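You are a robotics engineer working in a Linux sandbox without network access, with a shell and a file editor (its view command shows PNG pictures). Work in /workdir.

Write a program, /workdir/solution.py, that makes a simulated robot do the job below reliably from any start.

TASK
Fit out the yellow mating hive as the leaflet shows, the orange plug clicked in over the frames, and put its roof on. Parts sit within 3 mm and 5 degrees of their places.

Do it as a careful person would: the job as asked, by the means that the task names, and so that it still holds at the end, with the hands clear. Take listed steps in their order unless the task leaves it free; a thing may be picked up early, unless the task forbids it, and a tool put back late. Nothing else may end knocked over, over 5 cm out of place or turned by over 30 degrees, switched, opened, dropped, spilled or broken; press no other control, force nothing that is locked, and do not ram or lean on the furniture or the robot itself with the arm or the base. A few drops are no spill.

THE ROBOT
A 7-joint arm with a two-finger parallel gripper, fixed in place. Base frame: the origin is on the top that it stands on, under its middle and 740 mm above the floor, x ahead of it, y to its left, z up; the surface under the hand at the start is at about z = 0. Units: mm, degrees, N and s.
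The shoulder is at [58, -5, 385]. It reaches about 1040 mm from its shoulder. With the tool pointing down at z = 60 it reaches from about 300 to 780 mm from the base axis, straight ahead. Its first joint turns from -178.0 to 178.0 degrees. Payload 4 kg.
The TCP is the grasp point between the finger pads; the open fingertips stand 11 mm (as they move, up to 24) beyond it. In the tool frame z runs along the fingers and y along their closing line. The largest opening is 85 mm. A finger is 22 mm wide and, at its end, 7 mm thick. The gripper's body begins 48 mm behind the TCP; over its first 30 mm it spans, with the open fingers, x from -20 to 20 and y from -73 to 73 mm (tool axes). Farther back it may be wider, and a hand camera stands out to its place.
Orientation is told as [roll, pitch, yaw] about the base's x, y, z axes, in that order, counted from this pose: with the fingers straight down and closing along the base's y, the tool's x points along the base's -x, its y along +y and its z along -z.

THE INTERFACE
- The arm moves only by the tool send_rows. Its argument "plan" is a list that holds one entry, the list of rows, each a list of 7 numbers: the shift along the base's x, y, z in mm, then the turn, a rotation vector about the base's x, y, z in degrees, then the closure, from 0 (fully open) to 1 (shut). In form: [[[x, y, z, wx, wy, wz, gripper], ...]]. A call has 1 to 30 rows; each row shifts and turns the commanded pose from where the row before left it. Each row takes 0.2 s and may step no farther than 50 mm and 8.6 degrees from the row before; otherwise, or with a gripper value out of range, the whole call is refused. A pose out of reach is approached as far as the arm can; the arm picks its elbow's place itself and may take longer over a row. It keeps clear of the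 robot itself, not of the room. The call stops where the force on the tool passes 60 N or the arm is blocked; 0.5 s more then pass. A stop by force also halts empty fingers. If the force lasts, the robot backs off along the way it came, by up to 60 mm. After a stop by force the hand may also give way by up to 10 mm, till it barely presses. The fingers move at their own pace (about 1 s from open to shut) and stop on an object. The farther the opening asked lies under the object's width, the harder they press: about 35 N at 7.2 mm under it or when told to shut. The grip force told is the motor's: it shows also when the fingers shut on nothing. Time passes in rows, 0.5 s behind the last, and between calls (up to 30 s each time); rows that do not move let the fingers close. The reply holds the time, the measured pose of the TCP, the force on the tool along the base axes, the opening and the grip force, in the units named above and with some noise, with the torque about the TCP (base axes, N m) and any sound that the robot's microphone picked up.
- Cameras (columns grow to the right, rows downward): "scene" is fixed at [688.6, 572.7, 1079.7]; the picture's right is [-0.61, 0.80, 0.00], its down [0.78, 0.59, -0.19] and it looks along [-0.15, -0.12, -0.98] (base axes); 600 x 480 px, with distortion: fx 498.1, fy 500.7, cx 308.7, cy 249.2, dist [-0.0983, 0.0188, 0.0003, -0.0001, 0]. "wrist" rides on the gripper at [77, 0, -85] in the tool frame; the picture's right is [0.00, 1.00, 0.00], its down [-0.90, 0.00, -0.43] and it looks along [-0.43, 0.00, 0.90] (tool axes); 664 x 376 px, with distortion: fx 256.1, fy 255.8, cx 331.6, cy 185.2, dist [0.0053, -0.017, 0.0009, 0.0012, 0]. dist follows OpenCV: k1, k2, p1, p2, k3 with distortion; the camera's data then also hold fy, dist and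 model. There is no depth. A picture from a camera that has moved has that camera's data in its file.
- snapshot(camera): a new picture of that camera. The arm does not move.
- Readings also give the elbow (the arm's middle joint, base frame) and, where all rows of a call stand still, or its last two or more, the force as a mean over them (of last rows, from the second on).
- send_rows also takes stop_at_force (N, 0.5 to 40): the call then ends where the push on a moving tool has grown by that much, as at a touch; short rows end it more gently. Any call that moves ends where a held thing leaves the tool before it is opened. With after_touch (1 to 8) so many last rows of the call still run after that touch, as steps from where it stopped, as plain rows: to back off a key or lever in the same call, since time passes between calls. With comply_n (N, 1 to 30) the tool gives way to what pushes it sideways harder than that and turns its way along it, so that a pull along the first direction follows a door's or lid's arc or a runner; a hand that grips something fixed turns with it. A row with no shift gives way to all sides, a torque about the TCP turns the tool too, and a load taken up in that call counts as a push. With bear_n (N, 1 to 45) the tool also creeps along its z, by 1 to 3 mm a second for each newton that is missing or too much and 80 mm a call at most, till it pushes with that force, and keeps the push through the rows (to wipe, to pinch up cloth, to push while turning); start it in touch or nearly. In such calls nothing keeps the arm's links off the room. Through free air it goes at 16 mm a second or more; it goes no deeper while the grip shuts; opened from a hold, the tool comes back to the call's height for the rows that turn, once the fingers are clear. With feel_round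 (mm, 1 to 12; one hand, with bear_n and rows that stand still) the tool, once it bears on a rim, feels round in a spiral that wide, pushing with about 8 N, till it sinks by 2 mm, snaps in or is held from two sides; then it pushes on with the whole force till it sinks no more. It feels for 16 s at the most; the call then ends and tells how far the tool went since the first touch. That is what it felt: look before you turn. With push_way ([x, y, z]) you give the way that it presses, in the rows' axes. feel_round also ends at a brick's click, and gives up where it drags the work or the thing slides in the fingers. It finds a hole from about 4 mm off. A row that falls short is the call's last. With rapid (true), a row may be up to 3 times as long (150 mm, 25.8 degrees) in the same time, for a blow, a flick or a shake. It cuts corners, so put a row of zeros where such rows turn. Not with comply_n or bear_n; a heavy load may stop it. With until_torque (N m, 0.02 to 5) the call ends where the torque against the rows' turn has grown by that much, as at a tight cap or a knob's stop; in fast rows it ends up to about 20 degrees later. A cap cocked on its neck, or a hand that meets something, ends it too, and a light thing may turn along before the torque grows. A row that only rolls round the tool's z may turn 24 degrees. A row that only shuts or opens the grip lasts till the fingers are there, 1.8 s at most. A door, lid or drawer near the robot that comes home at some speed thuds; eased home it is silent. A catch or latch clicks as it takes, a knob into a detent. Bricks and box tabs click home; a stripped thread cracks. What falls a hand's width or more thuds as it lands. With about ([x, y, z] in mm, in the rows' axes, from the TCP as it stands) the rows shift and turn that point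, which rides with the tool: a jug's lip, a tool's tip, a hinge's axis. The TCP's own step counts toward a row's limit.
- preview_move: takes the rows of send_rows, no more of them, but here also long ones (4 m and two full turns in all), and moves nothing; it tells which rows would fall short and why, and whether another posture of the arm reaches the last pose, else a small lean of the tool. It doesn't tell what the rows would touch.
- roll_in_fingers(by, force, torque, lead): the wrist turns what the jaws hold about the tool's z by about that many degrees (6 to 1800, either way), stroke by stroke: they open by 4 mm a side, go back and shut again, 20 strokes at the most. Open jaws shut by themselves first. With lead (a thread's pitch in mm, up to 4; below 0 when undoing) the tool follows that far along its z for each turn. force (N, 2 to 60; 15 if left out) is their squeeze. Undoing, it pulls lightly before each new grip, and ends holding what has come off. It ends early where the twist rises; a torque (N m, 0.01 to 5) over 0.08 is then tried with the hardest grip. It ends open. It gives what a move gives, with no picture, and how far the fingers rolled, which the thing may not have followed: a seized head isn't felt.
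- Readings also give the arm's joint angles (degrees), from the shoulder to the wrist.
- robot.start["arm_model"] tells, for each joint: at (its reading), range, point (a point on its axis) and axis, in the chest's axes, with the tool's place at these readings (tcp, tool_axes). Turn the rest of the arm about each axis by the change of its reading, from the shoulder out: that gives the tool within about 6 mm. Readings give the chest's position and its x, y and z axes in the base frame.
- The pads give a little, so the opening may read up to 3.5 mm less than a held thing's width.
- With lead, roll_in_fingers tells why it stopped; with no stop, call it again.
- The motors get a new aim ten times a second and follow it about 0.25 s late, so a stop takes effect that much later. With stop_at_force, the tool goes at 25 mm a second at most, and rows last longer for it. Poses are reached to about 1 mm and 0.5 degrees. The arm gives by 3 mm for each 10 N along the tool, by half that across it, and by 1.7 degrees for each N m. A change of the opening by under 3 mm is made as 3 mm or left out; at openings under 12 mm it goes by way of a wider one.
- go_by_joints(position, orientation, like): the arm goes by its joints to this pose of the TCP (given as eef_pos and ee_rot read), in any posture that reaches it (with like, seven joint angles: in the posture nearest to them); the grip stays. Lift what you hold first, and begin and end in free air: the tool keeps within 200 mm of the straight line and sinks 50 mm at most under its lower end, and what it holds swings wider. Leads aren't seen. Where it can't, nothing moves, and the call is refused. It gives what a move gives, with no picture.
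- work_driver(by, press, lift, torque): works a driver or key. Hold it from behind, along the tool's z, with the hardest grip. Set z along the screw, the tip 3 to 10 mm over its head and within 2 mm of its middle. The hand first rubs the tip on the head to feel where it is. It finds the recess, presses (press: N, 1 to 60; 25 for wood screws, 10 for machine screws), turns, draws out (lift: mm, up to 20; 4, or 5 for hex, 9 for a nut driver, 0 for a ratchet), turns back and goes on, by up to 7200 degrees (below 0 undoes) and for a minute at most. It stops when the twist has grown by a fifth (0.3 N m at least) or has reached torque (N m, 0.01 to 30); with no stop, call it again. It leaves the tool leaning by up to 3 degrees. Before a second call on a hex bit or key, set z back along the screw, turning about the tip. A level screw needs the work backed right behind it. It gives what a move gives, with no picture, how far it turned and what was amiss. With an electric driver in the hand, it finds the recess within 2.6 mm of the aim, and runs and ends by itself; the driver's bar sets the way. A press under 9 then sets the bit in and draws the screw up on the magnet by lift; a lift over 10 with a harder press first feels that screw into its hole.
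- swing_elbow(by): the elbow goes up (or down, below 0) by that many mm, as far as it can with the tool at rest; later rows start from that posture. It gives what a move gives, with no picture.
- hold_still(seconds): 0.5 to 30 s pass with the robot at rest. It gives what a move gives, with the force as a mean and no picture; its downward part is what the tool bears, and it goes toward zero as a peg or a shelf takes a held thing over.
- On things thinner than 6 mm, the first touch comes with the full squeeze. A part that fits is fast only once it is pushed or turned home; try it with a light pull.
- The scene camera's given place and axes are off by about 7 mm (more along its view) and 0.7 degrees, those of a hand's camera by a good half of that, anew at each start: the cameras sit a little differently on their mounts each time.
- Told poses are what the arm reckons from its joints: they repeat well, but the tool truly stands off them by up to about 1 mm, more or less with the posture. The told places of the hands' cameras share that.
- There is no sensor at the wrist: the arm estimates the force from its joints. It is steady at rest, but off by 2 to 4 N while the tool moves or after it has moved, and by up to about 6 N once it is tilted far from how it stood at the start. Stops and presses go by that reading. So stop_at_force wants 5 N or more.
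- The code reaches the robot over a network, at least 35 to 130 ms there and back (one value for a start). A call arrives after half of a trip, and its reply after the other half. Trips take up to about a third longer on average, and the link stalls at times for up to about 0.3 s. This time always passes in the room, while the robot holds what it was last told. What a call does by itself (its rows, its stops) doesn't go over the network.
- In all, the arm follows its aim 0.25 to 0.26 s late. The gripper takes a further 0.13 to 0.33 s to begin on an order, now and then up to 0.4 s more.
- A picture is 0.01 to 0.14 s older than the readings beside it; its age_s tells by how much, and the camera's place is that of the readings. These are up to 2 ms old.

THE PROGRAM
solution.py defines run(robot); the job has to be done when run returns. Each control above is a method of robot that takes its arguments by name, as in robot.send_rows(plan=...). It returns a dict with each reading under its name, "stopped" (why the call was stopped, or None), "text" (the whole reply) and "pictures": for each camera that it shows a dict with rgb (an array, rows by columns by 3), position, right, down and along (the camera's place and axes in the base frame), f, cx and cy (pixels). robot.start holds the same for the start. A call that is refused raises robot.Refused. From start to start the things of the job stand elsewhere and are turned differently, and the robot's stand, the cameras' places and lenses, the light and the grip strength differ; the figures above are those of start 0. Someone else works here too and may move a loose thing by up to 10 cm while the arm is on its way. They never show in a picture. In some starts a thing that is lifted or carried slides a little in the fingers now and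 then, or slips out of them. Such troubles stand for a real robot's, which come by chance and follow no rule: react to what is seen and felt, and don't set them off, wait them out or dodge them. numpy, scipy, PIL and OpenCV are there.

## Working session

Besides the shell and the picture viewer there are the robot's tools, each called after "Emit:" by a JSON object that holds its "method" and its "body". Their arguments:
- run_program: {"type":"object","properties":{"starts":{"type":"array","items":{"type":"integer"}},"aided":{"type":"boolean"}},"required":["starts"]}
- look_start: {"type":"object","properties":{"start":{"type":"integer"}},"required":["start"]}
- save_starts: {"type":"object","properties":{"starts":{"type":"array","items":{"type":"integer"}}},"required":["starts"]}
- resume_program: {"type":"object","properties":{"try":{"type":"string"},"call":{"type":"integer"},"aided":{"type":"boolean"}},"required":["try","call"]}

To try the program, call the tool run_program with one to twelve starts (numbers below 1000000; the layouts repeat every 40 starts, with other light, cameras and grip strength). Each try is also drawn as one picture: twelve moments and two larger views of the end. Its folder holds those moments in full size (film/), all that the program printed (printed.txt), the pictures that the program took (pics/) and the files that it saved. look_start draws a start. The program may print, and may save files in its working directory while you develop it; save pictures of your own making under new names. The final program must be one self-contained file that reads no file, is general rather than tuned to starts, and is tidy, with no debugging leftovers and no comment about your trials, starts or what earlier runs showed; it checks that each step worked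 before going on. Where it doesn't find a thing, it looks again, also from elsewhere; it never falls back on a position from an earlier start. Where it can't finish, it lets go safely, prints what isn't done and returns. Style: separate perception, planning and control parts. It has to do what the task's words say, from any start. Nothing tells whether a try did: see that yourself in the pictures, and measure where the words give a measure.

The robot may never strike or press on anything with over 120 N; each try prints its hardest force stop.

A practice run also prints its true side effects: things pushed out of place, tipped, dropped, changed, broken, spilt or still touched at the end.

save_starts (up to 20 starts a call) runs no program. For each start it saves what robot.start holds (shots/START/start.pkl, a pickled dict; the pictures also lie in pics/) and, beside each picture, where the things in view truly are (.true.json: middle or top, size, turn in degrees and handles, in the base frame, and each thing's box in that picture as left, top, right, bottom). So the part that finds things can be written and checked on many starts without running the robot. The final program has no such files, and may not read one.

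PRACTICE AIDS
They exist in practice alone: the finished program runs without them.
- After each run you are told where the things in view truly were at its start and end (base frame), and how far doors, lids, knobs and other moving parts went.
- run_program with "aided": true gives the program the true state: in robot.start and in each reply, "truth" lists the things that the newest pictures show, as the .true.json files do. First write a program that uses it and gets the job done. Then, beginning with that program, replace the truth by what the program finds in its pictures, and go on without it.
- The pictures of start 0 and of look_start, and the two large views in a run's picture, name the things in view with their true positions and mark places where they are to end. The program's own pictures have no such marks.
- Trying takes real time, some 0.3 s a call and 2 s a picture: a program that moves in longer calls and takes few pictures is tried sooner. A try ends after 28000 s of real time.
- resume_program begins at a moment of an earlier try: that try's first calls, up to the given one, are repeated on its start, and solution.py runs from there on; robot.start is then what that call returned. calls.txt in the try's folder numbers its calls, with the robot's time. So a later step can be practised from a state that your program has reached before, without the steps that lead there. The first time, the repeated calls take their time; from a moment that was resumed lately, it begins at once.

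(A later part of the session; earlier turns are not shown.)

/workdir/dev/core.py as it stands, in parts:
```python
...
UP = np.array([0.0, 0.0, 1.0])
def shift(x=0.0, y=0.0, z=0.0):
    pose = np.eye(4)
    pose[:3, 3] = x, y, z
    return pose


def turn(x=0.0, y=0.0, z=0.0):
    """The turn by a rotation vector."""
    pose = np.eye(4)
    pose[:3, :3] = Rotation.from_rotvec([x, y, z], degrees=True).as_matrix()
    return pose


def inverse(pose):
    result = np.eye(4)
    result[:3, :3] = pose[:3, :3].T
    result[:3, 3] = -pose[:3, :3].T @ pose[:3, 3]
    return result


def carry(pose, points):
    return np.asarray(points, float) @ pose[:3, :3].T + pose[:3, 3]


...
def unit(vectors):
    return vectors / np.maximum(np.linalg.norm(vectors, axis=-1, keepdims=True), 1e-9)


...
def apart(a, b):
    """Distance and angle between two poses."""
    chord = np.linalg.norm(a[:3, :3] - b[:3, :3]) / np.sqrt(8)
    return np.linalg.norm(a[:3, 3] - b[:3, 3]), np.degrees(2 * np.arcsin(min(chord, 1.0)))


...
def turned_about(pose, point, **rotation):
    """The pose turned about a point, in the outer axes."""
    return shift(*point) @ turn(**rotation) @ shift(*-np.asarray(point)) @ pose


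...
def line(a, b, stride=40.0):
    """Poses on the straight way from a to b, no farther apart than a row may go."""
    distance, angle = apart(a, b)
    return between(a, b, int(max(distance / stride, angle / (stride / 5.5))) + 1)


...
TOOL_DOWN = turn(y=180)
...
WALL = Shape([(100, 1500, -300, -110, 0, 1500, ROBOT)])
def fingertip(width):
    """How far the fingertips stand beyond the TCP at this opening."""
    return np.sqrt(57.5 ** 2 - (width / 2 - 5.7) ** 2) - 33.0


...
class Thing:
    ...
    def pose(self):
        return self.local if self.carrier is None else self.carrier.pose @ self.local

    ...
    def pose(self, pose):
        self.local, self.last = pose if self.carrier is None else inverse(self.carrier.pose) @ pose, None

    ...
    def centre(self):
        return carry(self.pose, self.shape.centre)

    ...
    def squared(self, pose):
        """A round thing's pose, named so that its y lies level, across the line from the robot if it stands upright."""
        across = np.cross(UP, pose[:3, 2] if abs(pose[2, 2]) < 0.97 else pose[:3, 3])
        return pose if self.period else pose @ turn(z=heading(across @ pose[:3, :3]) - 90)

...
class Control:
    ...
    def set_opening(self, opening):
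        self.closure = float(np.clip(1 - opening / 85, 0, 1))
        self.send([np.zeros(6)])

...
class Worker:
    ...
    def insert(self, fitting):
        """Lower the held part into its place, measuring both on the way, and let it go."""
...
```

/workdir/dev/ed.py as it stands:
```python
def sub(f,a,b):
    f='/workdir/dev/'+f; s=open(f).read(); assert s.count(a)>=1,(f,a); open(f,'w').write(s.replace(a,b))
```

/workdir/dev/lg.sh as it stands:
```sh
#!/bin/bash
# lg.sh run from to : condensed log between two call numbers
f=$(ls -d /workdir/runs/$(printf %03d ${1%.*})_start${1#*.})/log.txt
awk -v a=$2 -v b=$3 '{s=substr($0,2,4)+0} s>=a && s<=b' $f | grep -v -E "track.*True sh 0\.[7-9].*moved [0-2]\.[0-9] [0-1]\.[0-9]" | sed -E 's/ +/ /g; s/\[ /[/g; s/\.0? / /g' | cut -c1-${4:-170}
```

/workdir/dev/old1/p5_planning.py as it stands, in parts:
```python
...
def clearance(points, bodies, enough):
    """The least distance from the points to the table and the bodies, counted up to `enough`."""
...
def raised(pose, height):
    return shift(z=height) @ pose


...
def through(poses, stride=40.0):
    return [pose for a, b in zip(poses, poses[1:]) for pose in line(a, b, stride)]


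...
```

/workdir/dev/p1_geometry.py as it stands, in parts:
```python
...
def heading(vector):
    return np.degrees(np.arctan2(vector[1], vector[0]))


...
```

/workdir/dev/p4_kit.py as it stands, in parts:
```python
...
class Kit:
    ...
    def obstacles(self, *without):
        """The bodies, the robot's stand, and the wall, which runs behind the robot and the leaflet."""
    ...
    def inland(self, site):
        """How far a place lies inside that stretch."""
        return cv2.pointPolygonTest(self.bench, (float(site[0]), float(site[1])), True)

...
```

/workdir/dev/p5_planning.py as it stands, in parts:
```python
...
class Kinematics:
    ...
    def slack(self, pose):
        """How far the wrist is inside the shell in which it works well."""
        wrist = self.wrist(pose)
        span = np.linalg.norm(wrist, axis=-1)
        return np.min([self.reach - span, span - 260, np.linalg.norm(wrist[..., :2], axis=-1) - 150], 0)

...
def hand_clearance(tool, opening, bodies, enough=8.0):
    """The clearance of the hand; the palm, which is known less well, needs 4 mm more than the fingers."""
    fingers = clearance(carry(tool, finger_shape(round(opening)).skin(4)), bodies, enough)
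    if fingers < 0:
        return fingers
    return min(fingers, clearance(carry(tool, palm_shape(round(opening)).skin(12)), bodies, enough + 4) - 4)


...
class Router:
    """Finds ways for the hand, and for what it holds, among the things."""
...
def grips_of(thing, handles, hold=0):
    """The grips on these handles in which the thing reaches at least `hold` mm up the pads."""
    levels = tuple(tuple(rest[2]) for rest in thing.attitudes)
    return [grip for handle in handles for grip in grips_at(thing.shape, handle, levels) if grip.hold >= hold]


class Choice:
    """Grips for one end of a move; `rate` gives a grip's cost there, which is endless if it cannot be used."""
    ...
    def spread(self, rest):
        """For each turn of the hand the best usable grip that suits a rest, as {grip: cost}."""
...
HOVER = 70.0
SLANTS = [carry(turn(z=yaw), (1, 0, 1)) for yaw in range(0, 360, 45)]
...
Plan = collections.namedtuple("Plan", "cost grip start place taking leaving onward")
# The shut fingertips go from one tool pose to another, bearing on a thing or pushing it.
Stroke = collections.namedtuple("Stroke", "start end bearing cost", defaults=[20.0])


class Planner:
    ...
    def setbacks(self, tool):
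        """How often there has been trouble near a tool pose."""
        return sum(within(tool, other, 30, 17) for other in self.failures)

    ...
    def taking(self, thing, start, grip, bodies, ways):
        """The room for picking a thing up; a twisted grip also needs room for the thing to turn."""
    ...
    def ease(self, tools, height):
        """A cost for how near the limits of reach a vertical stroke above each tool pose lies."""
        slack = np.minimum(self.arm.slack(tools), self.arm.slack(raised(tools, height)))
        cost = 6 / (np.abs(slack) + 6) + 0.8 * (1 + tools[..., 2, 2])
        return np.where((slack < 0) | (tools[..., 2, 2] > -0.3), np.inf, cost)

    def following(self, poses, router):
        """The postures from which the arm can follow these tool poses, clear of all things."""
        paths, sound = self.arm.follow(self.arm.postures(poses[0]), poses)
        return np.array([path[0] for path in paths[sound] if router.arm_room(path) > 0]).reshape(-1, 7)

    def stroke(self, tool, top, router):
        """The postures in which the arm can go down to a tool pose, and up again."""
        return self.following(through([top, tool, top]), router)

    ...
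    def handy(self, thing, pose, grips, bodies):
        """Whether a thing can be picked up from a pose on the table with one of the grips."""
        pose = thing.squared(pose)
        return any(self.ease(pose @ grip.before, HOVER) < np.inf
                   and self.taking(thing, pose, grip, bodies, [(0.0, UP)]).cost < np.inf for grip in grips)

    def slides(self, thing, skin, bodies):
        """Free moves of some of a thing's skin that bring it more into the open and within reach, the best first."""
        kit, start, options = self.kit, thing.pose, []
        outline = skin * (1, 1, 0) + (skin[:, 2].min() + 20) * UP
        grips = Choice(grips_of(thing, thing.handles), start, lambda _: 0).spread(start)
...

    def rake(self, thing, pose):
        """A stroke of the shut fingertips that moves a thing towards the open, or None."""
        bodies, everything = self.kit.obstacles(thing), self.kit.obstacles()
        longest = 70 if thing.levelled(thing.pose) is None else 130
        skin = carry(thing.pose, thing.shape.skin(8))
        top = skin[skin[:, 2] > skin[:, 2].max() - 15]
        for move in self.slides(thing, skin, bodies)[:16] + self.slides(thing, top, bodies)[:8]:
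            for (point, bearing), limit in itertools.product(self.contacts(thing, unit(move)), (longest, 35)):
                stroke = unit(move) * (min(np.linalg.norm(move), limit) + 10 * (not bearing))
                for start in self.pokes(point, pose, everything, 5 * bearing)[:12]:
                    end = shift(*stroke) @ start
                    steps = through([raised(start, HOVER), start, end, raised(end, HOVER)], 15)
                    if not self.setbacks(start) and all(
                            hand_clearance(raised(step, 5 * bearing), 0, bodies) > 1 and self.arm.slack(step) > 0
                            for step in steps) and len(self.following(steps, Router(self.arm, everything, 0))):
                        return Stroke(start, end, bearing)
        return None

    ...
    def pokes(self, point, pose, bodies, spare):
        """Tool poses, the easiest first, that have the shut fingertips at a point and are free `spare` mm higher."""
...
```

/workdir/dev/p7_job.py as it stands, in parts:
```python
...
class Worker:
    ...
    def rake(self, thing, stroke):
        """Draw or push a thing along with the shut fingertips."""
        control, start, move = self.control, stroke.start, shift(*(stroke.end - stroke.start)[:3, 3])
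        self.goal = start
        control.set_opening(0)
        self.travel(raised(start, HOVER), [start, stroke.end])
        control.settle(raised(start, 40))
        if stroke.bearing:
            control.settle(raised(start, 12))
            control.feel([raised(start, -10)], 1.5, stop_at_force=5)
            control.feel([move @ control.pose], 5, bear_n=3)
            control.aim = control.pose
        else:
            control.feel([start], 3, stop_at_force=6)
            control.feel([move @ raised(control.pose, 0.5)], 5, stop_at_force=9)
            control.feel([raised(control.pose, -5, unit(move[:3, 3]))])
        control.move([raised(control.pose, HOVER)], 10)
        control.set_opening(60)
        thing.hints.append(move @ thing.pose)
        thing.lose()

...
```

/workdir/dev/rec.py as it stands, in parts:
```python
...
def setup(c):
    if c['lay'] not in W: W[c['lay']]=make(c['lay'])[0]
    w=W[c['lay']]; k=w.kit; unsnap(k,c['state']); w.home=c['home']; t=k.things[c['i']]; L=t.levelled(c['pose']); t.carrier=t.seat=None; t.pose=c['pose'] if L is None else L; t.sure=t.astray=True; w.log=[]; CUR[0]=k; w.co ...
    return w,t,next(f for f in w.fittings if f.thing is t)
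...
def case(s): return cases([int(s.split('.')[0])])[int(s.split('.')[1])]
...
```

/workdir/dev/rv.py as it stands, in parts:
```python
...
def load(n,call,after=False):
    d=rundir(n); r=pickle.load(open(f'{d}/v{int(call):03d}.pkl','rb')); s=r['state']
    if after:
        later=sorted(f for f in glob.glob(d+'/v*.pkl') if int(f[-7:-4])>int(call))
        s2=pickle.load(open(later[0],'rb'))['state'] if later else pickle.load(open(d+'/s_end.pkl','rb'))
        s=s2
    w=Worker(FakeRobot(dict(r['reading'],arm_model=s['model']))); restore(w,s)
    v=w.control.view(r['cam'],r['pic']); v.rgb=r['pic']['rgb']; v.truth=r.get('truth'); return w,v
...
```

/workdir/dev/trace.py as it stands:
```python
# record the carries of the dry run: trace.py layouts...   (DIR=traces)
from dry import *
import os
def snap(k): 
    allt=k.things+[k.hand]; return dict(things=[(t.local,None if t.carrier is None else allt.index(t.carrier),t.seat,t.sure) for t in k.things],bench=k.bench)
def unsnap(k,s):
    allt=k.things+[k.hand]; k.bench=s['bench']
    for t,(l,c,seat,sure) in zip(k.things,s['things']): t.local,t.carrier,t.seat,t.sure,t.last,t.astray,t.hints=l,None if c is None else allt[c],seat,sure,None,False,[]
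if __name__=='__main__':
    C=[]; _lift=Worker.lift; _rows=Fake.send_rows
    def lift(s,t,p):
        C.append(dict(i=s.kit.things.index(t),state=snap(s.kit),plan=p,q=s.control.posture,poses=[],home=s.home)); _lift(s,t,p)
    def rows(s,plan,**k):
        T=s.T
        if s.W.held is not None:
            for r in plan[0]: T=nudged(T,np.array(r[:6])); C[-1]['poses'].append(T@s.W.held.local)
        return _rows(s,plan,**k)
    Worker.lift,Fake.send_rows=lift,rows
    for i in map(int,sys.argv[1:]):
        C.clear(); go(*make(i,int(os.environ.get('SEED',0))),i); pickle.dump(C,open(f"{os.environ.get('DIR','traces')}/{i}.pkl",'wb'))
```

View /workdir/runs/051_start215/film.png

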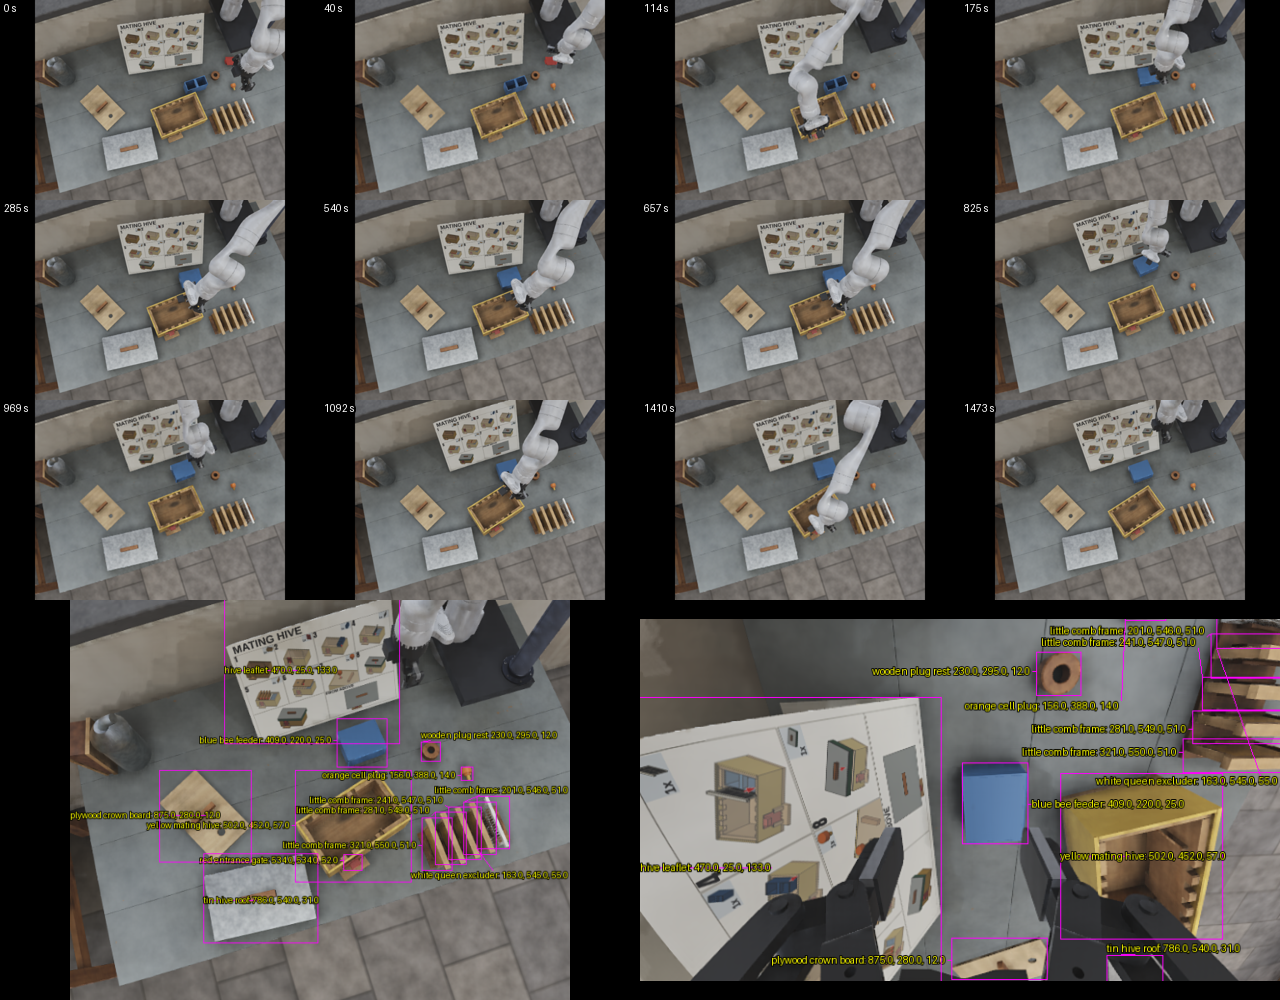

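```bash
cd /workdir/dev; cat rec.py; cat recsum.py; cat dn.sh; cat mk.py; sed -n 1,124p p1_geometry.py | grep -E "^def |^[A-Z_]+ =|\"\"\"" 
```

```text
# planner-level recovery of fallen parts: rec.py half [names]  or rec.py lay.n ...
from trace import *
import collections
D=os.environ.get('DIR','traces')
Worker.locate=lambda s,t:None
def bring(s,f,p):
    t=f.thing; s.log.append(('seat' if p.place.local is not None else 'lay%d'%np.argmax(t.attitudes[:,2,:3]@p.place.pose[2,:3]))+f'({p.grip.width},{p.cost:.0f})')
    t.carrier,t.seat,t.sure=None,None,True; t.pose=p.place.pose if p.place.local is None else f.base.pose@f.seat
def lose(t):
    from phys import drop
    Q,_=drop(t.shape,raised(t.pose,1),CUR[0].bodies(t)); L=t.levelled(Q); t.pose=Q if L is None else L
CUR=[None]; Thing.lose=lose
def shunt(s,f,q):
    p=s.planner.shunt(f,s.kit.hive.pose@s.home,q); s.log.append('shunt')
    if p is None: raise Hopeless('no shunt')
    home=s.kit.hive.pose@s.home; s.kit.hive.pose=p.place.pose; s.home=inverse(p.place.pose)@home
def rake(s,t,stroke):
    from phys import drop
    c=t.centre; Q,_=drop(t.shape,shift(*(stroke[1]-stroke[0])[:3,3]+2*UP)@t.pose,s.kit.bodies(t)) if stroke.bearing else drop(t.shape,t.pose,s.kit.bodies(t),push=stroke[:2])
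    L=t.levelled(Q); t.pose=Q if L is None else L; s.log.append(('rake' if stroke.bearing else 'push')+f'({np.linalg.norm(t.centre-c):.0f}/{apart(*stroke[:2])[0]:.0f})')
Worker.bring,Worker.shunt,Worker.rake=bring,shunt,rake
W={}
def carrying(self, thing, grip, pick, way, place, bodies):
    router = Router(self.arm, bodies, grip.width); put, hover = place.pose @ grip.tool, raised(pick, HOVER, way)
    return (0.5,[put]) if len(self.stroke(pick, hover, router)) and len(self.stroke(put, raised(put, place.entry), router)) else (np.inf,[])
Planner.carrying=carrying
def setup(c):
    if c['lay'] not in W: W[c['lay']]=make(c['lay'])[0]
    w=W[c['lay']]; k=w.kit; unsnap(k,c['state']); w.home=c['home']; t=k.things[c['i']]; L=t.levelled(c['pose']); t.carrier=t.seat=None; t.pose=c['pose'] if L is None else L; t.sure=t.astray=True; w.log=[]; CUR[0]=k; w.control.clicked=t is k.roof
    return w,t,next(f for f in w.fittings if f.thing is t)
def solve(c):
    w,t,f=setup(c); t0=time.time(); res='LOOP'
    try:
        for _ in range(9):
            if w.seated(f): res='ok'; break
            w.advance(f)
    except Hopeless as e: res='FAIL'
    h=carry(inverse(w.kit.hive.pose),carry(c['pose'],t.shape.centre))
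    print(f"{c['lay']}.{c['n']} {c['name']} {c['kind']} {res} {' '.join(w.log)} | h{h.round().astype(int).tolist()} up{c['pose'][2,:3].round(1).tolist()} r{np.hypot(*c['pose'][:2,3]):.0f} {time.time()-t0:.0f}s",flush=True)
def cases(lays=range(40)): return [dict(c,n=n) for i in lays if os.path.exists(f'{D}/c{i}.pkl') for n,c in enumerate(pickle.load(open(f'{D}/c{i}.pkl','rb')))]
def case(s): return cases([int(s.split('.')[0])])[int(s.split('.')[1])]
if __name__=='__main__':
    if '.' in sys.argv[1]: C=[case(s) for s in sys.argv[1:]]
    else: C=[c for c in cases() if c['kind']!='OFF' and (len(sys.argv)<3 or c['name'].split()[0] in sys.argv[2:])][int(sys.argv[1])::int(os.environ.get('STEP',2))]
    for c in C: solve(c)
import sys,collections,glob
L=[l.strip() for f in (sys.argv[1:] or ['/tmp/r0.txt','/tmp/r1.txt']) for l in open(f) if ' | ' in l]
T=collections.defaultdict(lambda:[0,0,0,0])
for l in L:
    a=l.split(' | ')[0].split(); name=a[1]; kind=next(x for x in a if x in('table','hive','deep','rack','lean')); t=T[name,kind]; t[0]+=1; t[1]+='ok' not in a; t[2]+=len(a)-a.index(kind)-2; t[3]+=any(x[:4] in('rake','push') for x in a)
for n in dict.fromkeys(k[0] for k in T): print(n,'  '.join(f'{k[1]} {t[1]}/{t[0]} (mv {t[2]/t[0]:.1f} rk {t[3]})' for k,t in sorted(T.items()) if k[0]==n))
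print('fails',sum(t[1] for t in T.values()),'of',len(L))
#!/bin/bash
# dn.sh try step name dist
cd /workdir/dev; sed "s/@NAME/$3/; s/@DIST/$4/" dropnear.tpl > /tmp/dn.py; python mk.py state=../runs/$1/s_$2.pkl only=$2+ exp=/tmp/dn.py
# usage: mk.py [state=path] [only=a,b] [exp=file] [save=0]  -> development build of solution.py
import sys,base64,glob,pickle
a=dict(x.split('=') for x in sys.argv[1:])
core=''.join(open(f).read() for f in sorted(glob.glob('/workdir/dev/p[0-9]_*.py')))
key='        found = max(fits, key=merit)\n'; assert core.count(key)==1
core=core.replace(key,key+'        self.debug = fits, np.array([uncovered(view, part.shape, f.pose, RED) for f in fits]), np.array([merit(f) for f in fits])\n')
core=core.replace('except Exception as trouble:','except (Trouble, robot.Refused) as trouble:')
open('/workdir/dev/core.py','w').write(core)
st=base64.b64encode(open(a['state'],'rb').read()).decode() if 'state' in a else ''
if st: print('resume at call',pickle.load(open(a['state'],'rb'))['calls'])
s=core+f"\nSTATE={st!r}\nONLY={a['only'].split(',') if 'only' in a else None}\nSAVE={a.get('save','1')}\n"+open('/workdir/dev/hook.py').read()
if 'exp' in a: s+='\n'+open(a['exp']).read()
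compile(s,'s','exec'); open('/workdir/solution.py','w').write(s)
UP = np.array([0.0, 0.0, 1.0])
def shift(x=0.0, y=0.0, z=0.0):
def turn(x=0.0, y=0.0, z=0.0):
    """The turn by a rotation vector."""
def inverse(pose):
def carry(pose, points):
def rotvec(matrix):
def unit(vectors):
def heading(vector):
def apart(a, b):
    """Distance and angle between two poses."""
def within(a, b, distance, angle):
def raised(pose, height, way=UP):
def upright(pose):
    """The pose stood on the table."""
def turned_about(pose, point, **rotation):
    """The pose turned about a point, in the outer axes."""
def nudged(pose, step):
    """The pose shifted by step[:3] and turned by step[3:] about its own origin, in the outer axes."""
def difference(pose, origin):
    """The step that nudges origin to pose."""
def between(a, b, count):
    """Evenly spaced poses after a, up to b."""
def line(a, b, stride=40.0):
    """Poses on the straight way from a to b, no farther apart than a row may go."""
def through(poses, stride=40.0):
TOOL_DOWN = turn(y=180)
def pose_of_reading(reading):
def angles_of_pose(pose):
```

```bash
cd /workdir/dev; export OMP_NUM_THREADS=1; python mk.py >/dev/null; ls tr2 | wc -l; (DIR=tr2 STEP=2 timeout 560 python rec.py 0 feeder > /tmp/f0.txt 2>&1 &  DIR=tr2 STEP=2 timeout 560 python rec.py 1 feeder > /tmp/f1.txt 2>&1; wait); python recsum.py /tmp/f0.txt /tmp/f1.txt; cat /tmp/f0.txt /tmp/f1.txt | grep -v " ok " | cut -c1-200
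```

```text
80
feeder hive 0/19 (mv 1.7 rk 2)  lean 1/4 (mv 4.5 rk 2)  table 2/57 (mv 1.2 rk 2)
fails 3 of 80
9.2 feeder table FAIL push(96/100) push(38/40) push(30/40) seat(14,2) shunt | h[38, 252, 25] up[-1.0, -0.0, -0.0] r773 26s
28.0 feeder table FAIL rake(130/130) push(73/80) | h[202, 46, 25] up[1.0, -0.0, -0.0] r425 15s
24.3 feeder lean LOOP rake(69/70) push(36/40) push(39/40) push(39/40) push(39/40) push(39/40) push(39/40) push(39/40) push(39/40) | h[94, 131, 29] up[-1.0, -0.1, -0.0] r465 45s
```

```bash
cd /workdir/dev; cat > e.py <<'EOF'
from ed import sub
sub('p5_planning.py','''# The shut fingertips go from one tool pose to another, bearing on a thing or pushing it.
Stroke = collections.namedtuple("Stroke", "start end bearing cost", defaults=[20.0])
''','''# The fingertips go from one tool pose to another, bearing on a thing or pushing it.
Stroke = collections.namedtuple("Stroke", "start end bearing opening cost", defaults=[0, 20.0])
''')
sub('p5_planning.py','''    def rake(self, thing, pose):
        """A stroke of the shut fingertips that moves a thing towards the open, or None."""
        bodies, everything = self.kit.obstacles(thing), self.kit.obstacles()
''','''    def workable(self, thing, stroke):
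        """Whether the arm can make a stroke on a thing without touching anything else."""
        bodies, router = self.kit.obstacles(thing), Router(self.arm, self.kit.obstacles(), stroke.opening)
        steps = through([raised(stroke.start, HOVER), stroke.start, stroke.end, raised(stroke.end, HOVER)], 15)
        return not self.setbacks(stroke.start) and all(
            hand_clearance(raised(step, 5 * stroke.bearing), stroke.opening, bodies) > 1 and self.arm.slack(step) > 0
            for step in steps) and len(self.following(steps, router)) > 0

    def swivel(self, thing, opening=64):
        """A stroke of the open fingertips that turns a thing with a broad top till it can be picked up, or None."""
        start, bodies, skin = thing.pose, self.kit.obstacles(thing), thing.shape.skin(12)
        grips = Choice(grips_of(thing, thing.handles), start, lambda _: 0).spread(start)
        top = shift(*thing.centre[:2], carry(start, skin)[:, 2].max() + fingertip(opening))
        steps = [carry(turn(z=way), (length, 0, 0)) for length in (30, 60, 100, 140) for way in range(0, 360, 30)]
        moves = itertools.product([0 * UP] + steps, range(-165, 166, 15))
        least = min(clearance(carry(start, skin), bodies, 8.0, table=False) - 1, 6)

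        def moved(step, yaw):
            return shift(*step) @ turned_about(np.eye(4), thing.centre, z=yaw)

        for step, yaw in sorted(moves, key=lambda move: np.linalg.norm(move[0]) + abs(move[1])):
            path = (carry(moved(part * step, part * yaw) @ start, skin) for part in np.linspace(1, 0.1, 10))
            if self.kit.inland(thing.centre + step) > 60 \\
                    and all(clearance(points, bodies, 8.0, table=False) > least for points in path) \\
                    and all(self.handy(thing, moved(step, yaw + slip) @ start, grips, bodies) for slip in (0, -10, 10)):
                for tool in (top @ turn(z=angle) @ TOOL_DOWN for angle in range(0, 360, 30)):
                    if self.workable(thing, stroke := Stroke(tool, moved(step, yaw) @ tool, True, opening)):
                        return stroke
        return None

    def rake(self, thing, pose):
        """A stroke of the fingertips that moves a thing towards the open, or None."""
        bodies, everything = self.kit.obstacles(thing), self.kit.obstacles()
        if thing is self.kit.feeder and abs(thing.pose[2, 0]) > 0.99 and (stroke := self.swivel(thing)):
            return stroke
''')
sub('p5_planning.py','''                stroke = unit(move) * (min(np.linalg.norm(move), limit) + 10 * (not bearing))
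                for start in self.pokes(point, pose, everything, 5 * bearing)[:12]:
                    end = shift(*stroke) @ start
                    steps = through([raised(start, HOVER), start, end, raised(end, HOVER)], 15)
                    if not self.setbacks(start) and all(
                            hand_clearance(raised(step, 5 * bearing), 0, bodies) > 1 and self.arm.slack(step) > 0
                            for step in steps) and len(self.following(steps, Router(self.arm, everything, 0))):
                        return Stroke(start, end, bearing)
''','''                step = unit(move) * (min(np.linalg.norm(move), limit) + 10 * (not bearing))
                for start in self.pokes(point, pose, everything, 5 * bearing)[:12]:
                    if self.workable(thing, stroke := Stroke(start, shift(*step) @ start, bearing)):
                        return stroke
''')
sub('p7_job.py','''        """Draw or push a thing along with the shut fingertips."""
        control, start, move = self.control, stroke.start, shift(*(stroke.end - stroke.start)[:3, 3])
        self.goal = start
        control.set_opening(0)
''','''        """Draw, turn or push a thing with the fingertips."""
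        control, start, move = self.control, stroke.start, stroke.end @ inverse(stroke.start)
        self.goal = start
        control.set_opening(stroke.opening)
''')
sub('rec.py',"shift(*(stroke[1]-stroke[0])[:3,3]+2*UP)@t.pose","shift(z=2)@stroke[1]@inverse(stroke[0])@t.pose")
sub('rec.py',"('rake' if stroke.bearing else 'push')","('swivel%d'%apart(*stroke[:2])[1] if stroke.opening else 'rake' if stroke.bearing else 'push')")
EOF
python e.py; export OMP_NUM_THREADS=1; python mk.py >/dev/null; DIR=tr2 timeout 500 python rec.py 9.2 28.0 24.3 | cut -c1-200; python mk.py state=../runs/051_start215/s_114.pkl only=feeder; grep -n "rake" hook.py | cut -c1-250
```

```text
9.2 feeder table FAIL push(96/100) push(38/40) push(30/40) seat(14,2) shunt | h[38, 252, 25] up[-1.0, -0.0, -0.0] r773 30s
28.0 feeder table FAIL rake(130/130) push(73/80) | h[202, 46, 25] up[1.0, -0.0, -0.0] r425 26s
24.3 feeder lean LOOP rake(69/70) push(36/40) push(39/40) push(39/40) push(39/40) push(39/40) push(39/40) push(39/40) push(39/40) | h[94, 131, 29] up[-1.0, -0.1, -0.0] r465 72s
resume at call 114
77:    _wrap(Planner, 'stage', lambda s, a, r, pre: _plan(s, [a[0].thing], r, pre), True); _wrap(Planner, 'clear_away', _plan, True); _wrap(Planner, 'rake', lambda s, a, r, pre: pre is not None and str(r and (r[0][:3, 3], r[1][:3, 3])), True); _wrap(
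```

```bash
cd /workdir/dev; export OMP_NUM_THREADS=1; cat > sw.py <<'EOF'
from rec import *
import matplotlib
for s in sys.argv[1:]:
    w,t,f=setup(case(s)); P=w.planner; k=w.kit; start=t.pose; bodies=k.obstacles(t)
    grips=Choice(grips_of(t,t.handles),start,lambda _:0).spread(start)
    print(s,'centre',t.centre.round(),'opens',start[:3,2].round(2),'x',start[2,0].round(3),len(grips),[ (g.width,round(float((start@g.tool)[2,2]),2)) for g in grips])
    for step in [(0,0,0),(60,0,0),(-60,0,0),(0,60,0),(0,-60,0),(120,0,0),(-120,0,0),(0,120,0),(0,-120,0)]:
        row=''
        for yaw in range(-180,180,15):
            g=shift(*step)@turned_about(np.eye(4),t.centre,z=yaw)@start
            free=clearance(carry(g,t.shape.skin(12)),bodies,8.0,table=False)>3
            row+='#' if not free else 'H' if P.handy(t,g,grips,bodies) else '.'
        print(f'{str(step):14}',row,round(k.inland(t.centre+step)))
    t0=time.time(); print(P.swivel(t) is not None,time.time()-t0)
EOF
sed -i '/import matplotlib/d' sw.py; DIR=tr2 python sw.py 9.2 28.0 24.3
```

```text
9.2 centre [518. 620.  25.] opens [0.02 1.   0.  ] x -1.0 5 [(12, -0.64), (12, -0.64), (12, -0.57), (12, -0.5), (12, -0.42)]
(0, 0, 0)      ........................ -6
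(60, 0, 0)     ##.....###..##.....###.. -9
(-60, 0, 0)    ........................ -8
(0, 60, 0)     ........................ -66
(0, -60, 0)    ........................ 54
(120, 0, 0)    ######################## -13
(-120, 0, 0)   ........................ -10
(0, 120, 0)    ........................ -126
(0, -120, 0)   .###########.########### 114
False 0.20509791374206543
28.0 centre [353. 152.  25.] opens [-1.    0.07  0.  ] x 1.0 5 [(12, -0.64), (12, -0.64), (12, -0.57), (12, -0.5), (12, -0.42)]
(0, 0, 0)      ........................ 204
(60, 0, 0)     ######################## 163
(-60, 0, 0)    ##.###########.######### 152
(0, 60, 0)     ######################## 161
(0, -60, 0)    ######################## 231
(120, 0, 0)    ######################## 122
(-120, 0, 0)   ######################## 97
(0, 120, 0)    ######################## 117
(0, -120, 0)   #....###...##....###...# 185
False 1.2484352588653564
24.3 centre [399. 134.  29.] opens [-0.99 -0.11 -0.  ] x -0.997 7 [(12, -0.64), (12, -0.64), (12, -0.57), (12, -0.5), (12, -0.42), (12, -0.57), (12, -0.34)]
(0, 0, 0)      ######################## 189
(60, 0, 0)     ######################## 152
(-60, 0, 0)    ######################## 227
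(0, 60, 0)     ######################## 143
(0, -60, 0)    ........................ 236
(120, 0, 0)    ######################## 112
(-120, 0, 0)   ######################## 186
(0, 120, 0)    ######################## 96
(0, -120, 0)   ........................ 231
False 1.313133716583252
```

```bash
cd /workdir/dev; export OMP_NUM_THREADS=1; cat > sw2.py <<'EOF'
from rec import *
ims=[]
for s in sys.argv[1:]:
    w,t,f=setup(case(s)); P=w.planner; k=w.kit; start=t.pose; bodies=k.obstacles(t)
    im=np.full((520,520,3),255,np.uint8); px=lambda p:tuple(np.round([260+(p[0]-t.centre[0])*0.5,260-(p[1]-t.centre[1])*0.5]).astype(int).tolist())
    for sh,po in k.obstacles():
        if sh is WALL: continue
        for p in carry(po,sh.skin(12)): cv2.circle(im,px(p),1,(255,0,0) if sh is t.shape else (90,90,90),-1)
    grips=Choice(grips_of(t,t.handles),start,lambda _:0).spread(start)
    for dx,dy in itertools.product(range(-400,401,80),repeat=2):
        if k.inland(t.centre+(dx,dy,0))<0: continue
        for yaw in range(0,360,45):
            g=shift(dx,dy)@turned_about(np.eye(4),t.centre,z=yaw)@start
            if clearance(carry(g,t.shape.skin(12)),bodies,8.0,table=False)>3:
                c=t.centre+(dx,dy,0); cv2.line(im,px(c),px(c+30*g[:3,2]),(0,170,0) if P.handy(t,g,grips,bodies) else (200,200,255),2)
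    cv2.line(im,px(t.centre),px(t.centre+90*start[:3,2]),(0,0,255),2); ims.append(im)
cv2.imwrite('/workdir/view/a.png',np.hstack(ims))
EOF
DIR=tr2 python sw2.py 9.2 28.0 24.3 && echo ok
```

```text
ok
```

View /workdir/view/a.png

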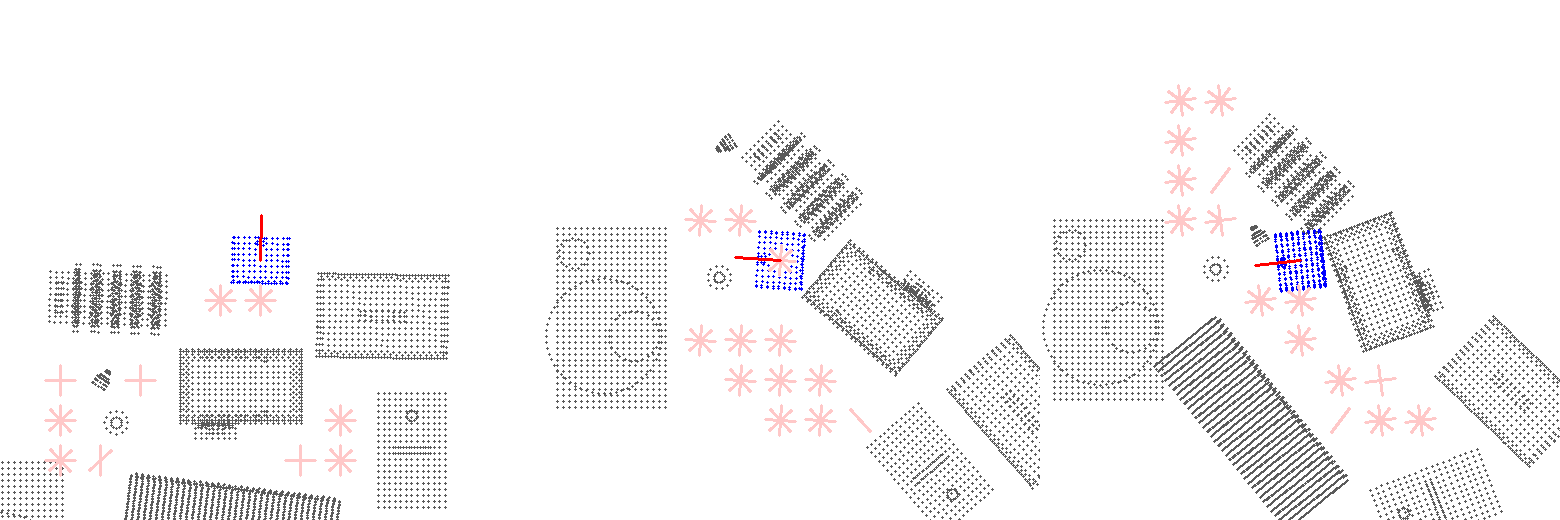

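```bash
cd /workdir/dev; export OMP_NUM_THREADS=1; cat > e.py <<'EOF'
from ed import sub
sub('p5_planning.py','''        pose = thing.squared(pose)
        return any(self.ease(pose @ grip.before, HOVER) < np.inf
                   and self.taking(thing, pose, grip, bodies, [(0.0, UP)]).cost < np.inf for grip in grips)
''','''        pose = thing.squared(pose)
        for grip in grips:
            tool = pose @ grip.before
            ways = [(0.0, UP), (1.5, min(SLANTS, key=lambda way: way @ tool[:3, 2]))][:1 + int(tool[2, 2] > -0.8)]
            if self.ease(tool, HOVER) < np.inf and self.taking(thing, pose, grip, bodies, ways).cost < np.inf:
                return True
        return False
''')
EOF
python e.py; python mk.py >/dev/null; DIR=tr2 python sw2.py 9.2 28.0 24.3 && DIR=tr2 timeout 400 python rec.py 9.2 28.0 24.3 | cut -c1-200
```

```text
9.2 feeder table FAIL push(96/100) push(38/40) push(30/40) seat(14,2) shunt | h[38, 252, 25] up[-1.0, -0.0, -0.0] r773 29s
28.0 feeder table ok swivel45(30/30) seat(12,7) | h[202, 46, 25] up[1.0, -0.0, -0.0] r425 5s
24.3 feeder lean ok swivel89(61/60) seat(12,7) | h[94, 131, 29] up[-1.0, -0.1, -0.0] r465 5s
```

```bash
cd /workdir/dev; python mk.py state=../runs/051_start215/s_114.pkl only=feeder; python lint.py
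```

```text
resume at call 114
unused def run
2846 lines; long: [] triple blank 0
```

Emit:
{"method": "resume_program", "body": {"try": "051_start215", "call": 114, "aided": true}}

```text
start 215: the program ran to its end; ended at 600 s after 219 calls; force stops 0; side effects: none; picture: runs/052_start215/film.png
truly, at the start (base frame, mm): yellow mating hive middle [501.0, 474.0, 57.0], turned -175.0 degrees; little comb frame middle [321.0, 550.0, 51.0], turned -178.0 degrees; little comb frame middle [281.0, 549.0, 51.0], turned -178.0 degrees; little comb frame middle [241.0, 547.0, 51.0], turned -178.0 degrees; little comb frame middle [201.0, 546.0, 51.0], turned -178.0 degrees; white queen excluder middle [163.0, 545.0, 55.0], turned -178.0 degrees; red entrance gate middle [106.0, 240.0, 3.0], turned 81.0 degrees; blue bee feeder middle [363.0, 327.0, 45.0], turned -88.0 degrees; plywood crown board middle [875.0, 280.0, 12.0], turned -62.0 degrees; tin hive roof middle [786.0, 540.0, 31.0], turned 176.0 degrees; orange cell plug middle [156.0, 388.0, 14.0], turned -94.0 degrees; wooden plug rest middle [230.0, 295.0, 12.0], turned 180.0 degrees; slotted frame holder middle [225.0, 547.0, 15.0], turned -178.0 degrees
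truly, at the end (base frame, mm): yellow mating hive middle [501.0, 474.0, 57.0], turned -176.0 degrees; little comb frame middle [321.0, 550.0, 51.0], turned -178.0 degrees; little comb frame middle [281.0, 549.0, 51.0], turned -178.0 degrees; little comb frame middle [241.0, 547.0, 51.0], turned -178.0 degrees; little comb frame middle [201.0, 546.0, 51.0], turned -178.0 degrees; white queen excluder middle [163.0, 545.0, 55.0], turned -178.0 degrees; red entrance gate middle [548.0, 548.0, 52.0], turned -176.0 degrees; blue bee feeder middle [425.0, 452.0, 57.0], turned -176.0 degrees; plywood crown board middle [875.0, 280.0, 12.0], turned -62.0 degrees; tin hive roof middle [786.0, 540.0, 31.0], turned 176.0 degrees; orange cell plug middle [156.0, 388.0, 14.0], turned -94.0 degrees; slotted frame holder middle [225.0, 547.0, 15.0], turned -178.0 degrees; wooden plug rest middle [230.0, 295.0, 12.0], turned 180.0 degrees; hive leaflet middle [465.0, 78.0, 133.0], turned 172.0 degrees
[116  164s]  > hunt feeder
[125  175s]  > free feeder
[138  210s]  > hunt feeder
[150  225s]  > free feeder
[168  276s]  > hunt feeder
[177  287s]  > free feeder
[194  341s]  > hunt feeder
[204  353s]  > free feeder
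[221  405s]  > hunt feeder
[231  417s]  > free feeder
[247  454s]  > hunt feeder
[333  600s] END cpu 104 shots 33
```

```bash
cd /workdir/dev; ./lg.sh 52.215 114 400 170 | grep -E "rake|shunt|seek|clear_away|plan|Stopped|TROUBLE|END|feel off|! |gauge" | head -60; python - <<'EOF'
import json,glob,re
for f in sorted(glob.glob('/workdir/runs/052_start215/pics/*scene*.true.json'))[:1]: print(f)
EOF
```

```text
[125 175s] seek feeder sh 0.90 n 429 at [375.1 258.5 26 ] up [1.0, -0.0, 0.01] TRUE[-0.1 0.5 -1 ] (5.7s)
[125 175s] plan feeder None 
[125 175s] plan feeder None 
[125 175s] plan feeder None 
[125 175s] plan feeder None 
[125 175s] clear_away feeder None (2.5s)
[125 175s] rake (array([416.4, 187 , 49.2]), array([396.4, 221.7, 49.2])) (3.0s)
[150 225s] seek feeder sh 0.82 n 537 at [371.8 279.9 25.4] up [-1.0, -0.0, -0.0] TRUE[0.2 1.1 -0.4] (6.0s)
[150 225s] plan feeder None 
[150 225s] plan feeder None 
[150 225s] plan feeder None 
[150 225s] plan feeder None 
[150 225s] clear_away feeder None (2.3s)
[150 225s] rake (array([371.8, 279.9, 68.1]), array([345.8, 294.9, 68.1])) 
[160 246s] ! send_rows {'stop_at_force': 5} stopped in row 11: touch [] F [-2.1, -1.5, 0.7] z 67.9
[164 271s] feel off [-1.7 -4.4 0 0 -0.3 0.1] slack 151 
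[177 287s] seek feeder sh 0.81 n 464 at [354 283.8 25.1] up [-1.0, 0.0, -0.0] TRUE[0 1.2 -0.1] (5.9s)
[177 287s] plan feeder None 
[177 287s] plan feeder None 
[177 287s] plan feeder None 
[177 287s] plan feeder None 
[177 287s] clear_away feeder None (2.5s)
[177 287s] rake (array([354 , 283.8, 68.1]), array([379.9, 268.8, 68.1])) (2.1s)
[186 308s] ! send_rows {'stop_at_force': 5} stopped in row 11: touch [] F [-0.3, 0.9, 0.4] z 67.9
[190 336s] feel off [-3.6 3.9 0 0.2 -0.1 0.2] slack 160 
[204 353s] seek feeder sh 0.86 n 481 at [364.8 282.2 25.3] up [-1.0, 0.01, 0.01] TRUE[0.2 0.8 -0.3] (6.9s)
[204 353s] plan feeder None 
[204 353s] plan feeder None 
[204 353s] plan feeder None 
[204 353s] plan feeder None 
[204 353s] clear_away feeder None (2.6s)
[204 353s] rake (array([364.8, 282.2, 68.1]), array([390.8, 267.2, 68.1])) (1.7s)
[213 375s] ! send_rows {'stop_at_force': 5} stopped in row 11: touch [] F [-0.2, 0.2, 0.8] z 67.9
[217 400s] feel off [1.8 -3.8 -0.2 0.2 0.2 0 ] slack 165 
[231 417s] seek feeder sh 0.90 n 455 at [367.3 283.1 26.2] up [1.0, -0.02, 0.01] TRUE[-0.3 0.9 -1.2] (7.1s)
[231 417s] plan feeder None 
[231 417s] plan feeder None 
[231 417s] plan feeder None 
[231 417s] plan feeder None 
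[231 417s] clear_away feeder None (2.7s)
[231 417s] rake (array([367.3, 283.1, 68.1]), array([337.3, 335.1, 68.1])) 
[241 439s] ! send_rows {'stop_at_force': 5} stopped in row 11: touch [] F [-0.4, -1.1, 0.7] z 68.0
[259 471s] seek feeder sh 0.81 n 514 at [341.5 320.2 24.8] up [-1.0, 0.0, 0.0] TRUE[0.5 0.8 0.2] (7.0s)
[259 471s] plan feeder None 
[259 471s] plan feeder None 
[259 471s] plan feeder None 
[280 528s] gauge feeder True pick 0 sh 0.96 dpart [-0.4 0.3 0.1 0.1 -0.2 0 ] in hive [173.8 165.6 30.1 0.2 -0.1 -44.5] TRUE[0.4 1.1 0.9] 
[293 543s] plan feeder cost 1.9 w12 gc0.8 tw0 open 30/24 way [0 0 1.] tilt 5->5 entry 116 
[315 573s] gauge feeder True pick 0 sh 0.97 dpart [-0.1 -0.2 0.4 0 0.1 0 ] in hive [78.7 -0.3 128.8 0 -0.3 -0.1] TRUE[0.5 0.4 0.1] 
[321 579s] gauge feeder True pick 0 sh 0.96 dpart [0.1 -0.1 -0 -0.1 -0 -0 ] in hive [77.2 0.9 97.2 0.1 0.1 -0.1] TRUE[0.2 0.6 -0.2] 
[328 592s] gauge feeder True pick 0 sh 0.88 dpart [0.2 0.1 -0.3 0.1 -0 0.1] in hive [77.8 0.8 10.9 0.2 0 0 ] TRUE[0.9 0.4 -0.2] 
[333 600s] END cpu 104 shots 33
```

View /workdir/runs/052_start215/film.png

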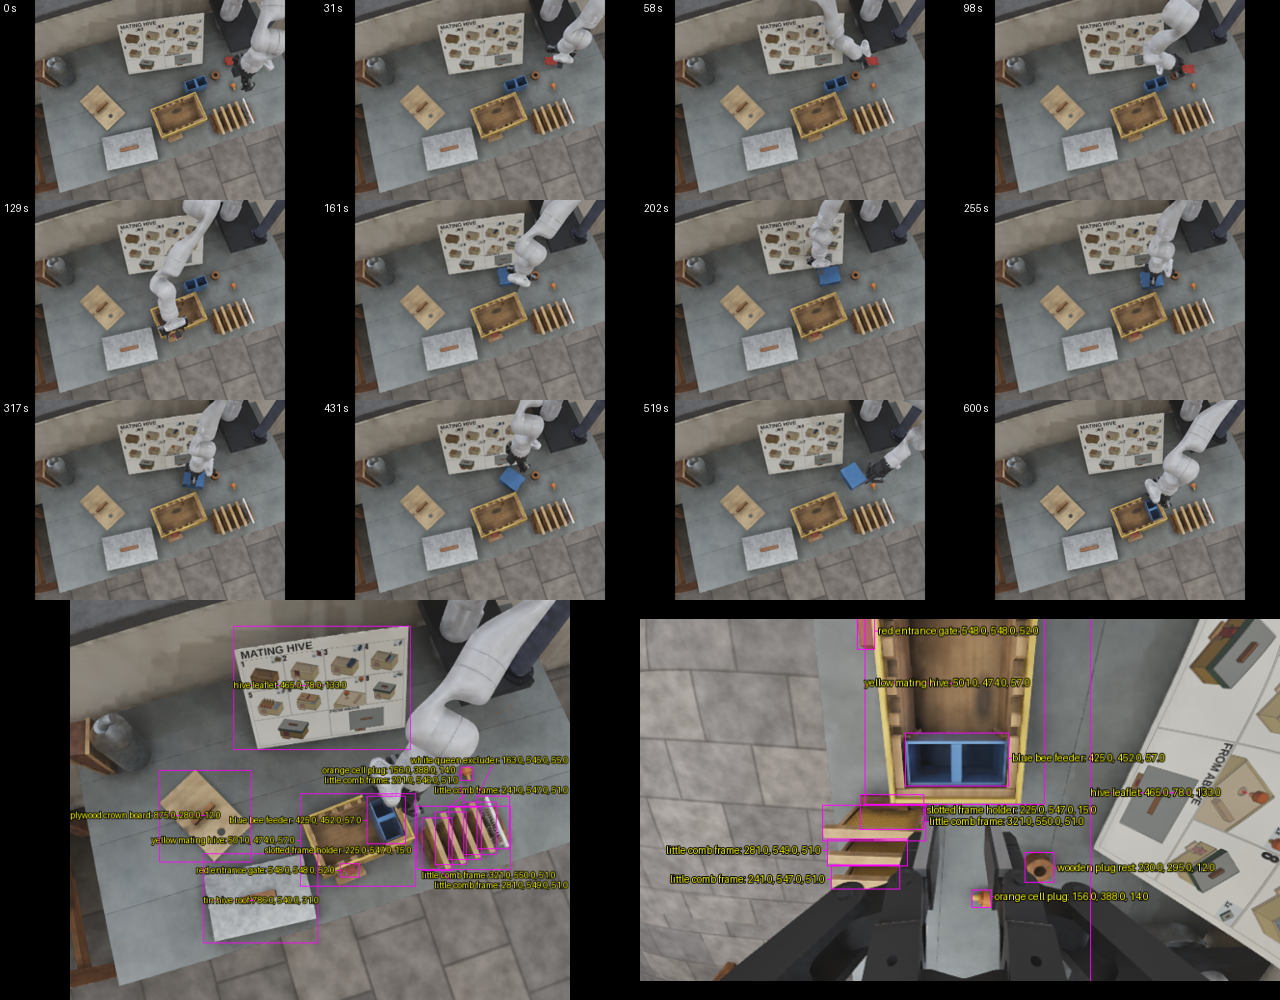

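```bash
cd /workdir/dev; export OMP_NUM_THREADS=1; cat rf1.py | head -20; python - <<'EOF'
import glob,pickle,sys
sys.path.insert(0,'.')
import numpy as np
for n in (125,150,177,204,231,259):
    d=pickle.load(open(f'/workdir/runs/052_start215/v{n:03d}.pkl','rb'))
    if n==125: print(type(d), d.keys() if isinstance(d,dict) else len(d))
    tr=d.get('truth') if isinstance(d,dict) else None
    if tr: print(n,[ {k:v for k,v in t.items() if k not in('box','name','size','handles')} for t in tr if 'feeder' in t['name']])
EOF
```

```text
from rv import *
def multi(n,calls):
    w,_=load(n,calls[-1]); views=[]
    for c in calls:
        r=pickle.load(open(f'{rundir(n)}/v{c:03d}.pkl','rb')); w.control.note(r['reading']); v=w.control.view(r['cam'],r['pic']); v.rgb=r['pic']['rgb']; v.truth=r.get('truth'); views.append(v)
    return w,views
if __name__=='__main__':
    n=sys.argv[1]; calls=list(map(int,sys.argv[3:])); w,views=multi(n,calls); k=w.kit; t=thing_of(k,sys.argv[2])
    centre=carry(t.hints[-1],t.shape.centre)[:2]; print('site',centre,[x['centre'] for v in views for x in v.truth if t.name.split()[-1] in x['name']][:1])
    q=k.quest(views,t,centre,260); P=q.best(t.hints); tried=[]
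    for p in P:
        if len(tried)<8 and not any(np.less(t.offset(p,o),(12,15)).all() for o in tried):
            tried.append(p); f=k.refit(views,t,ADRIFT,p)
            print(carry(p,t.shape.centre),p[2,:3],'rate %.2f'%q.rate(p[None]@shift(*t.shape.centre))[0],'->',carry(f.pose,t.shape.centre),'sh %.2f n %d'%(f.share,f.count),'rate %.2f'%q.rate(f.pose[None]@shift(*t.shape.centre))[0],k.plausible(t,f.pose))
    ims=[draw(v,[(t.shape,tried[0])],k.bodies(),s=1) for v in views]
    for ch in q.charts[:3]:
        im=np.dstack([np.clip(127+127*ch.clues[m].reshape(ch.size[::-1]),0,255).astype(np.uint8) for m in (TIN,GREEN,BROWN)]); ims.append(cv2.resize(im,None,fx=2,fy=2))
    save(ims,3 if len(ims)>6 else 2)
<class 'dict'> dict_keys(['cam', 'pic', 'reading', 'state', 'truth'])
125 [{'centre': [375.0, 259.0, 25.0], 'yaw': 82.0, 'tilt': 90, 'foot_top_z': [0.0, 50.0]}]
150 [{'centre': [372.0, 281.0, 25.0], 'yaw': 87.0, 'tilt': 90, 'foot_top_z': [0.0, 50.0]}]
177 [{'centre': [354.0, 285.0, 25.0], 'yaw': 67.0, 'tilt': 90, 'foot_top_z': [0.0, 50.0]}]
204 [{'centre': [365.0, 283.0, 25.0], 'yaw': 49.0, 'tilt': 90, 'foot_top_z': [0.0, 50.0]}]
231 [{'centre': [367.0, 284.0, 25.0], 'yaw': 35.0, 'tilt': 90, 'foot_top_z': [0.0, 50.0]}]
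259 [{'centre': [342.0, 321.0, 25.0], 'yaw': 14.0, 'tilt': 90, 'foot_top_z': [0.0, 50.0]}]
```

```bash
cd /workdir/dev; cat > e.py <<'EOF'
from ed import sub
sub('p5_planning.py','def swivel(self, thing, opening=64):','def swivel(self, thing, opening=80):')
sub('p5_planning.py','''        top = shift(*thing.centre[:2], carry(start, skin)[:, 2].max() + fingertip(opening))
''','''        top = shift(*thing.centre[:2], carry(start, skin)[:, 2].max() + fingertip(opening))
        tools = [top @ turn(z=heading(start[:2, 1]) + yaw) @ TOOL_DOWN for yaw in (90, -90, 55, -55, 125, -125)]
''')
sub('p5_planning.py','''                for tool in (top @ turn(z=angle) @ TOOL_DOWN for angle in range(0, 360, 30)):
''','''                for tool in tools:
''')
sub('p7_job.py','''5, bear_n=3)''','''5, bear_n=10 if stroke.opening else 3)''')
EOF
python e.py; python mk.py state=../runs/051_start215/s_114.pkl only=feeder; python lint.py; grep -n "def heading" -A3 p1_geometry.py
```

```text
resume at call 114
unused def run
2847 lines; long: [] triple blank 0
54:def heading(vector):
55-    return np.degrees(np.arctan2(vector[1], vector[0]))
56-
57-
```

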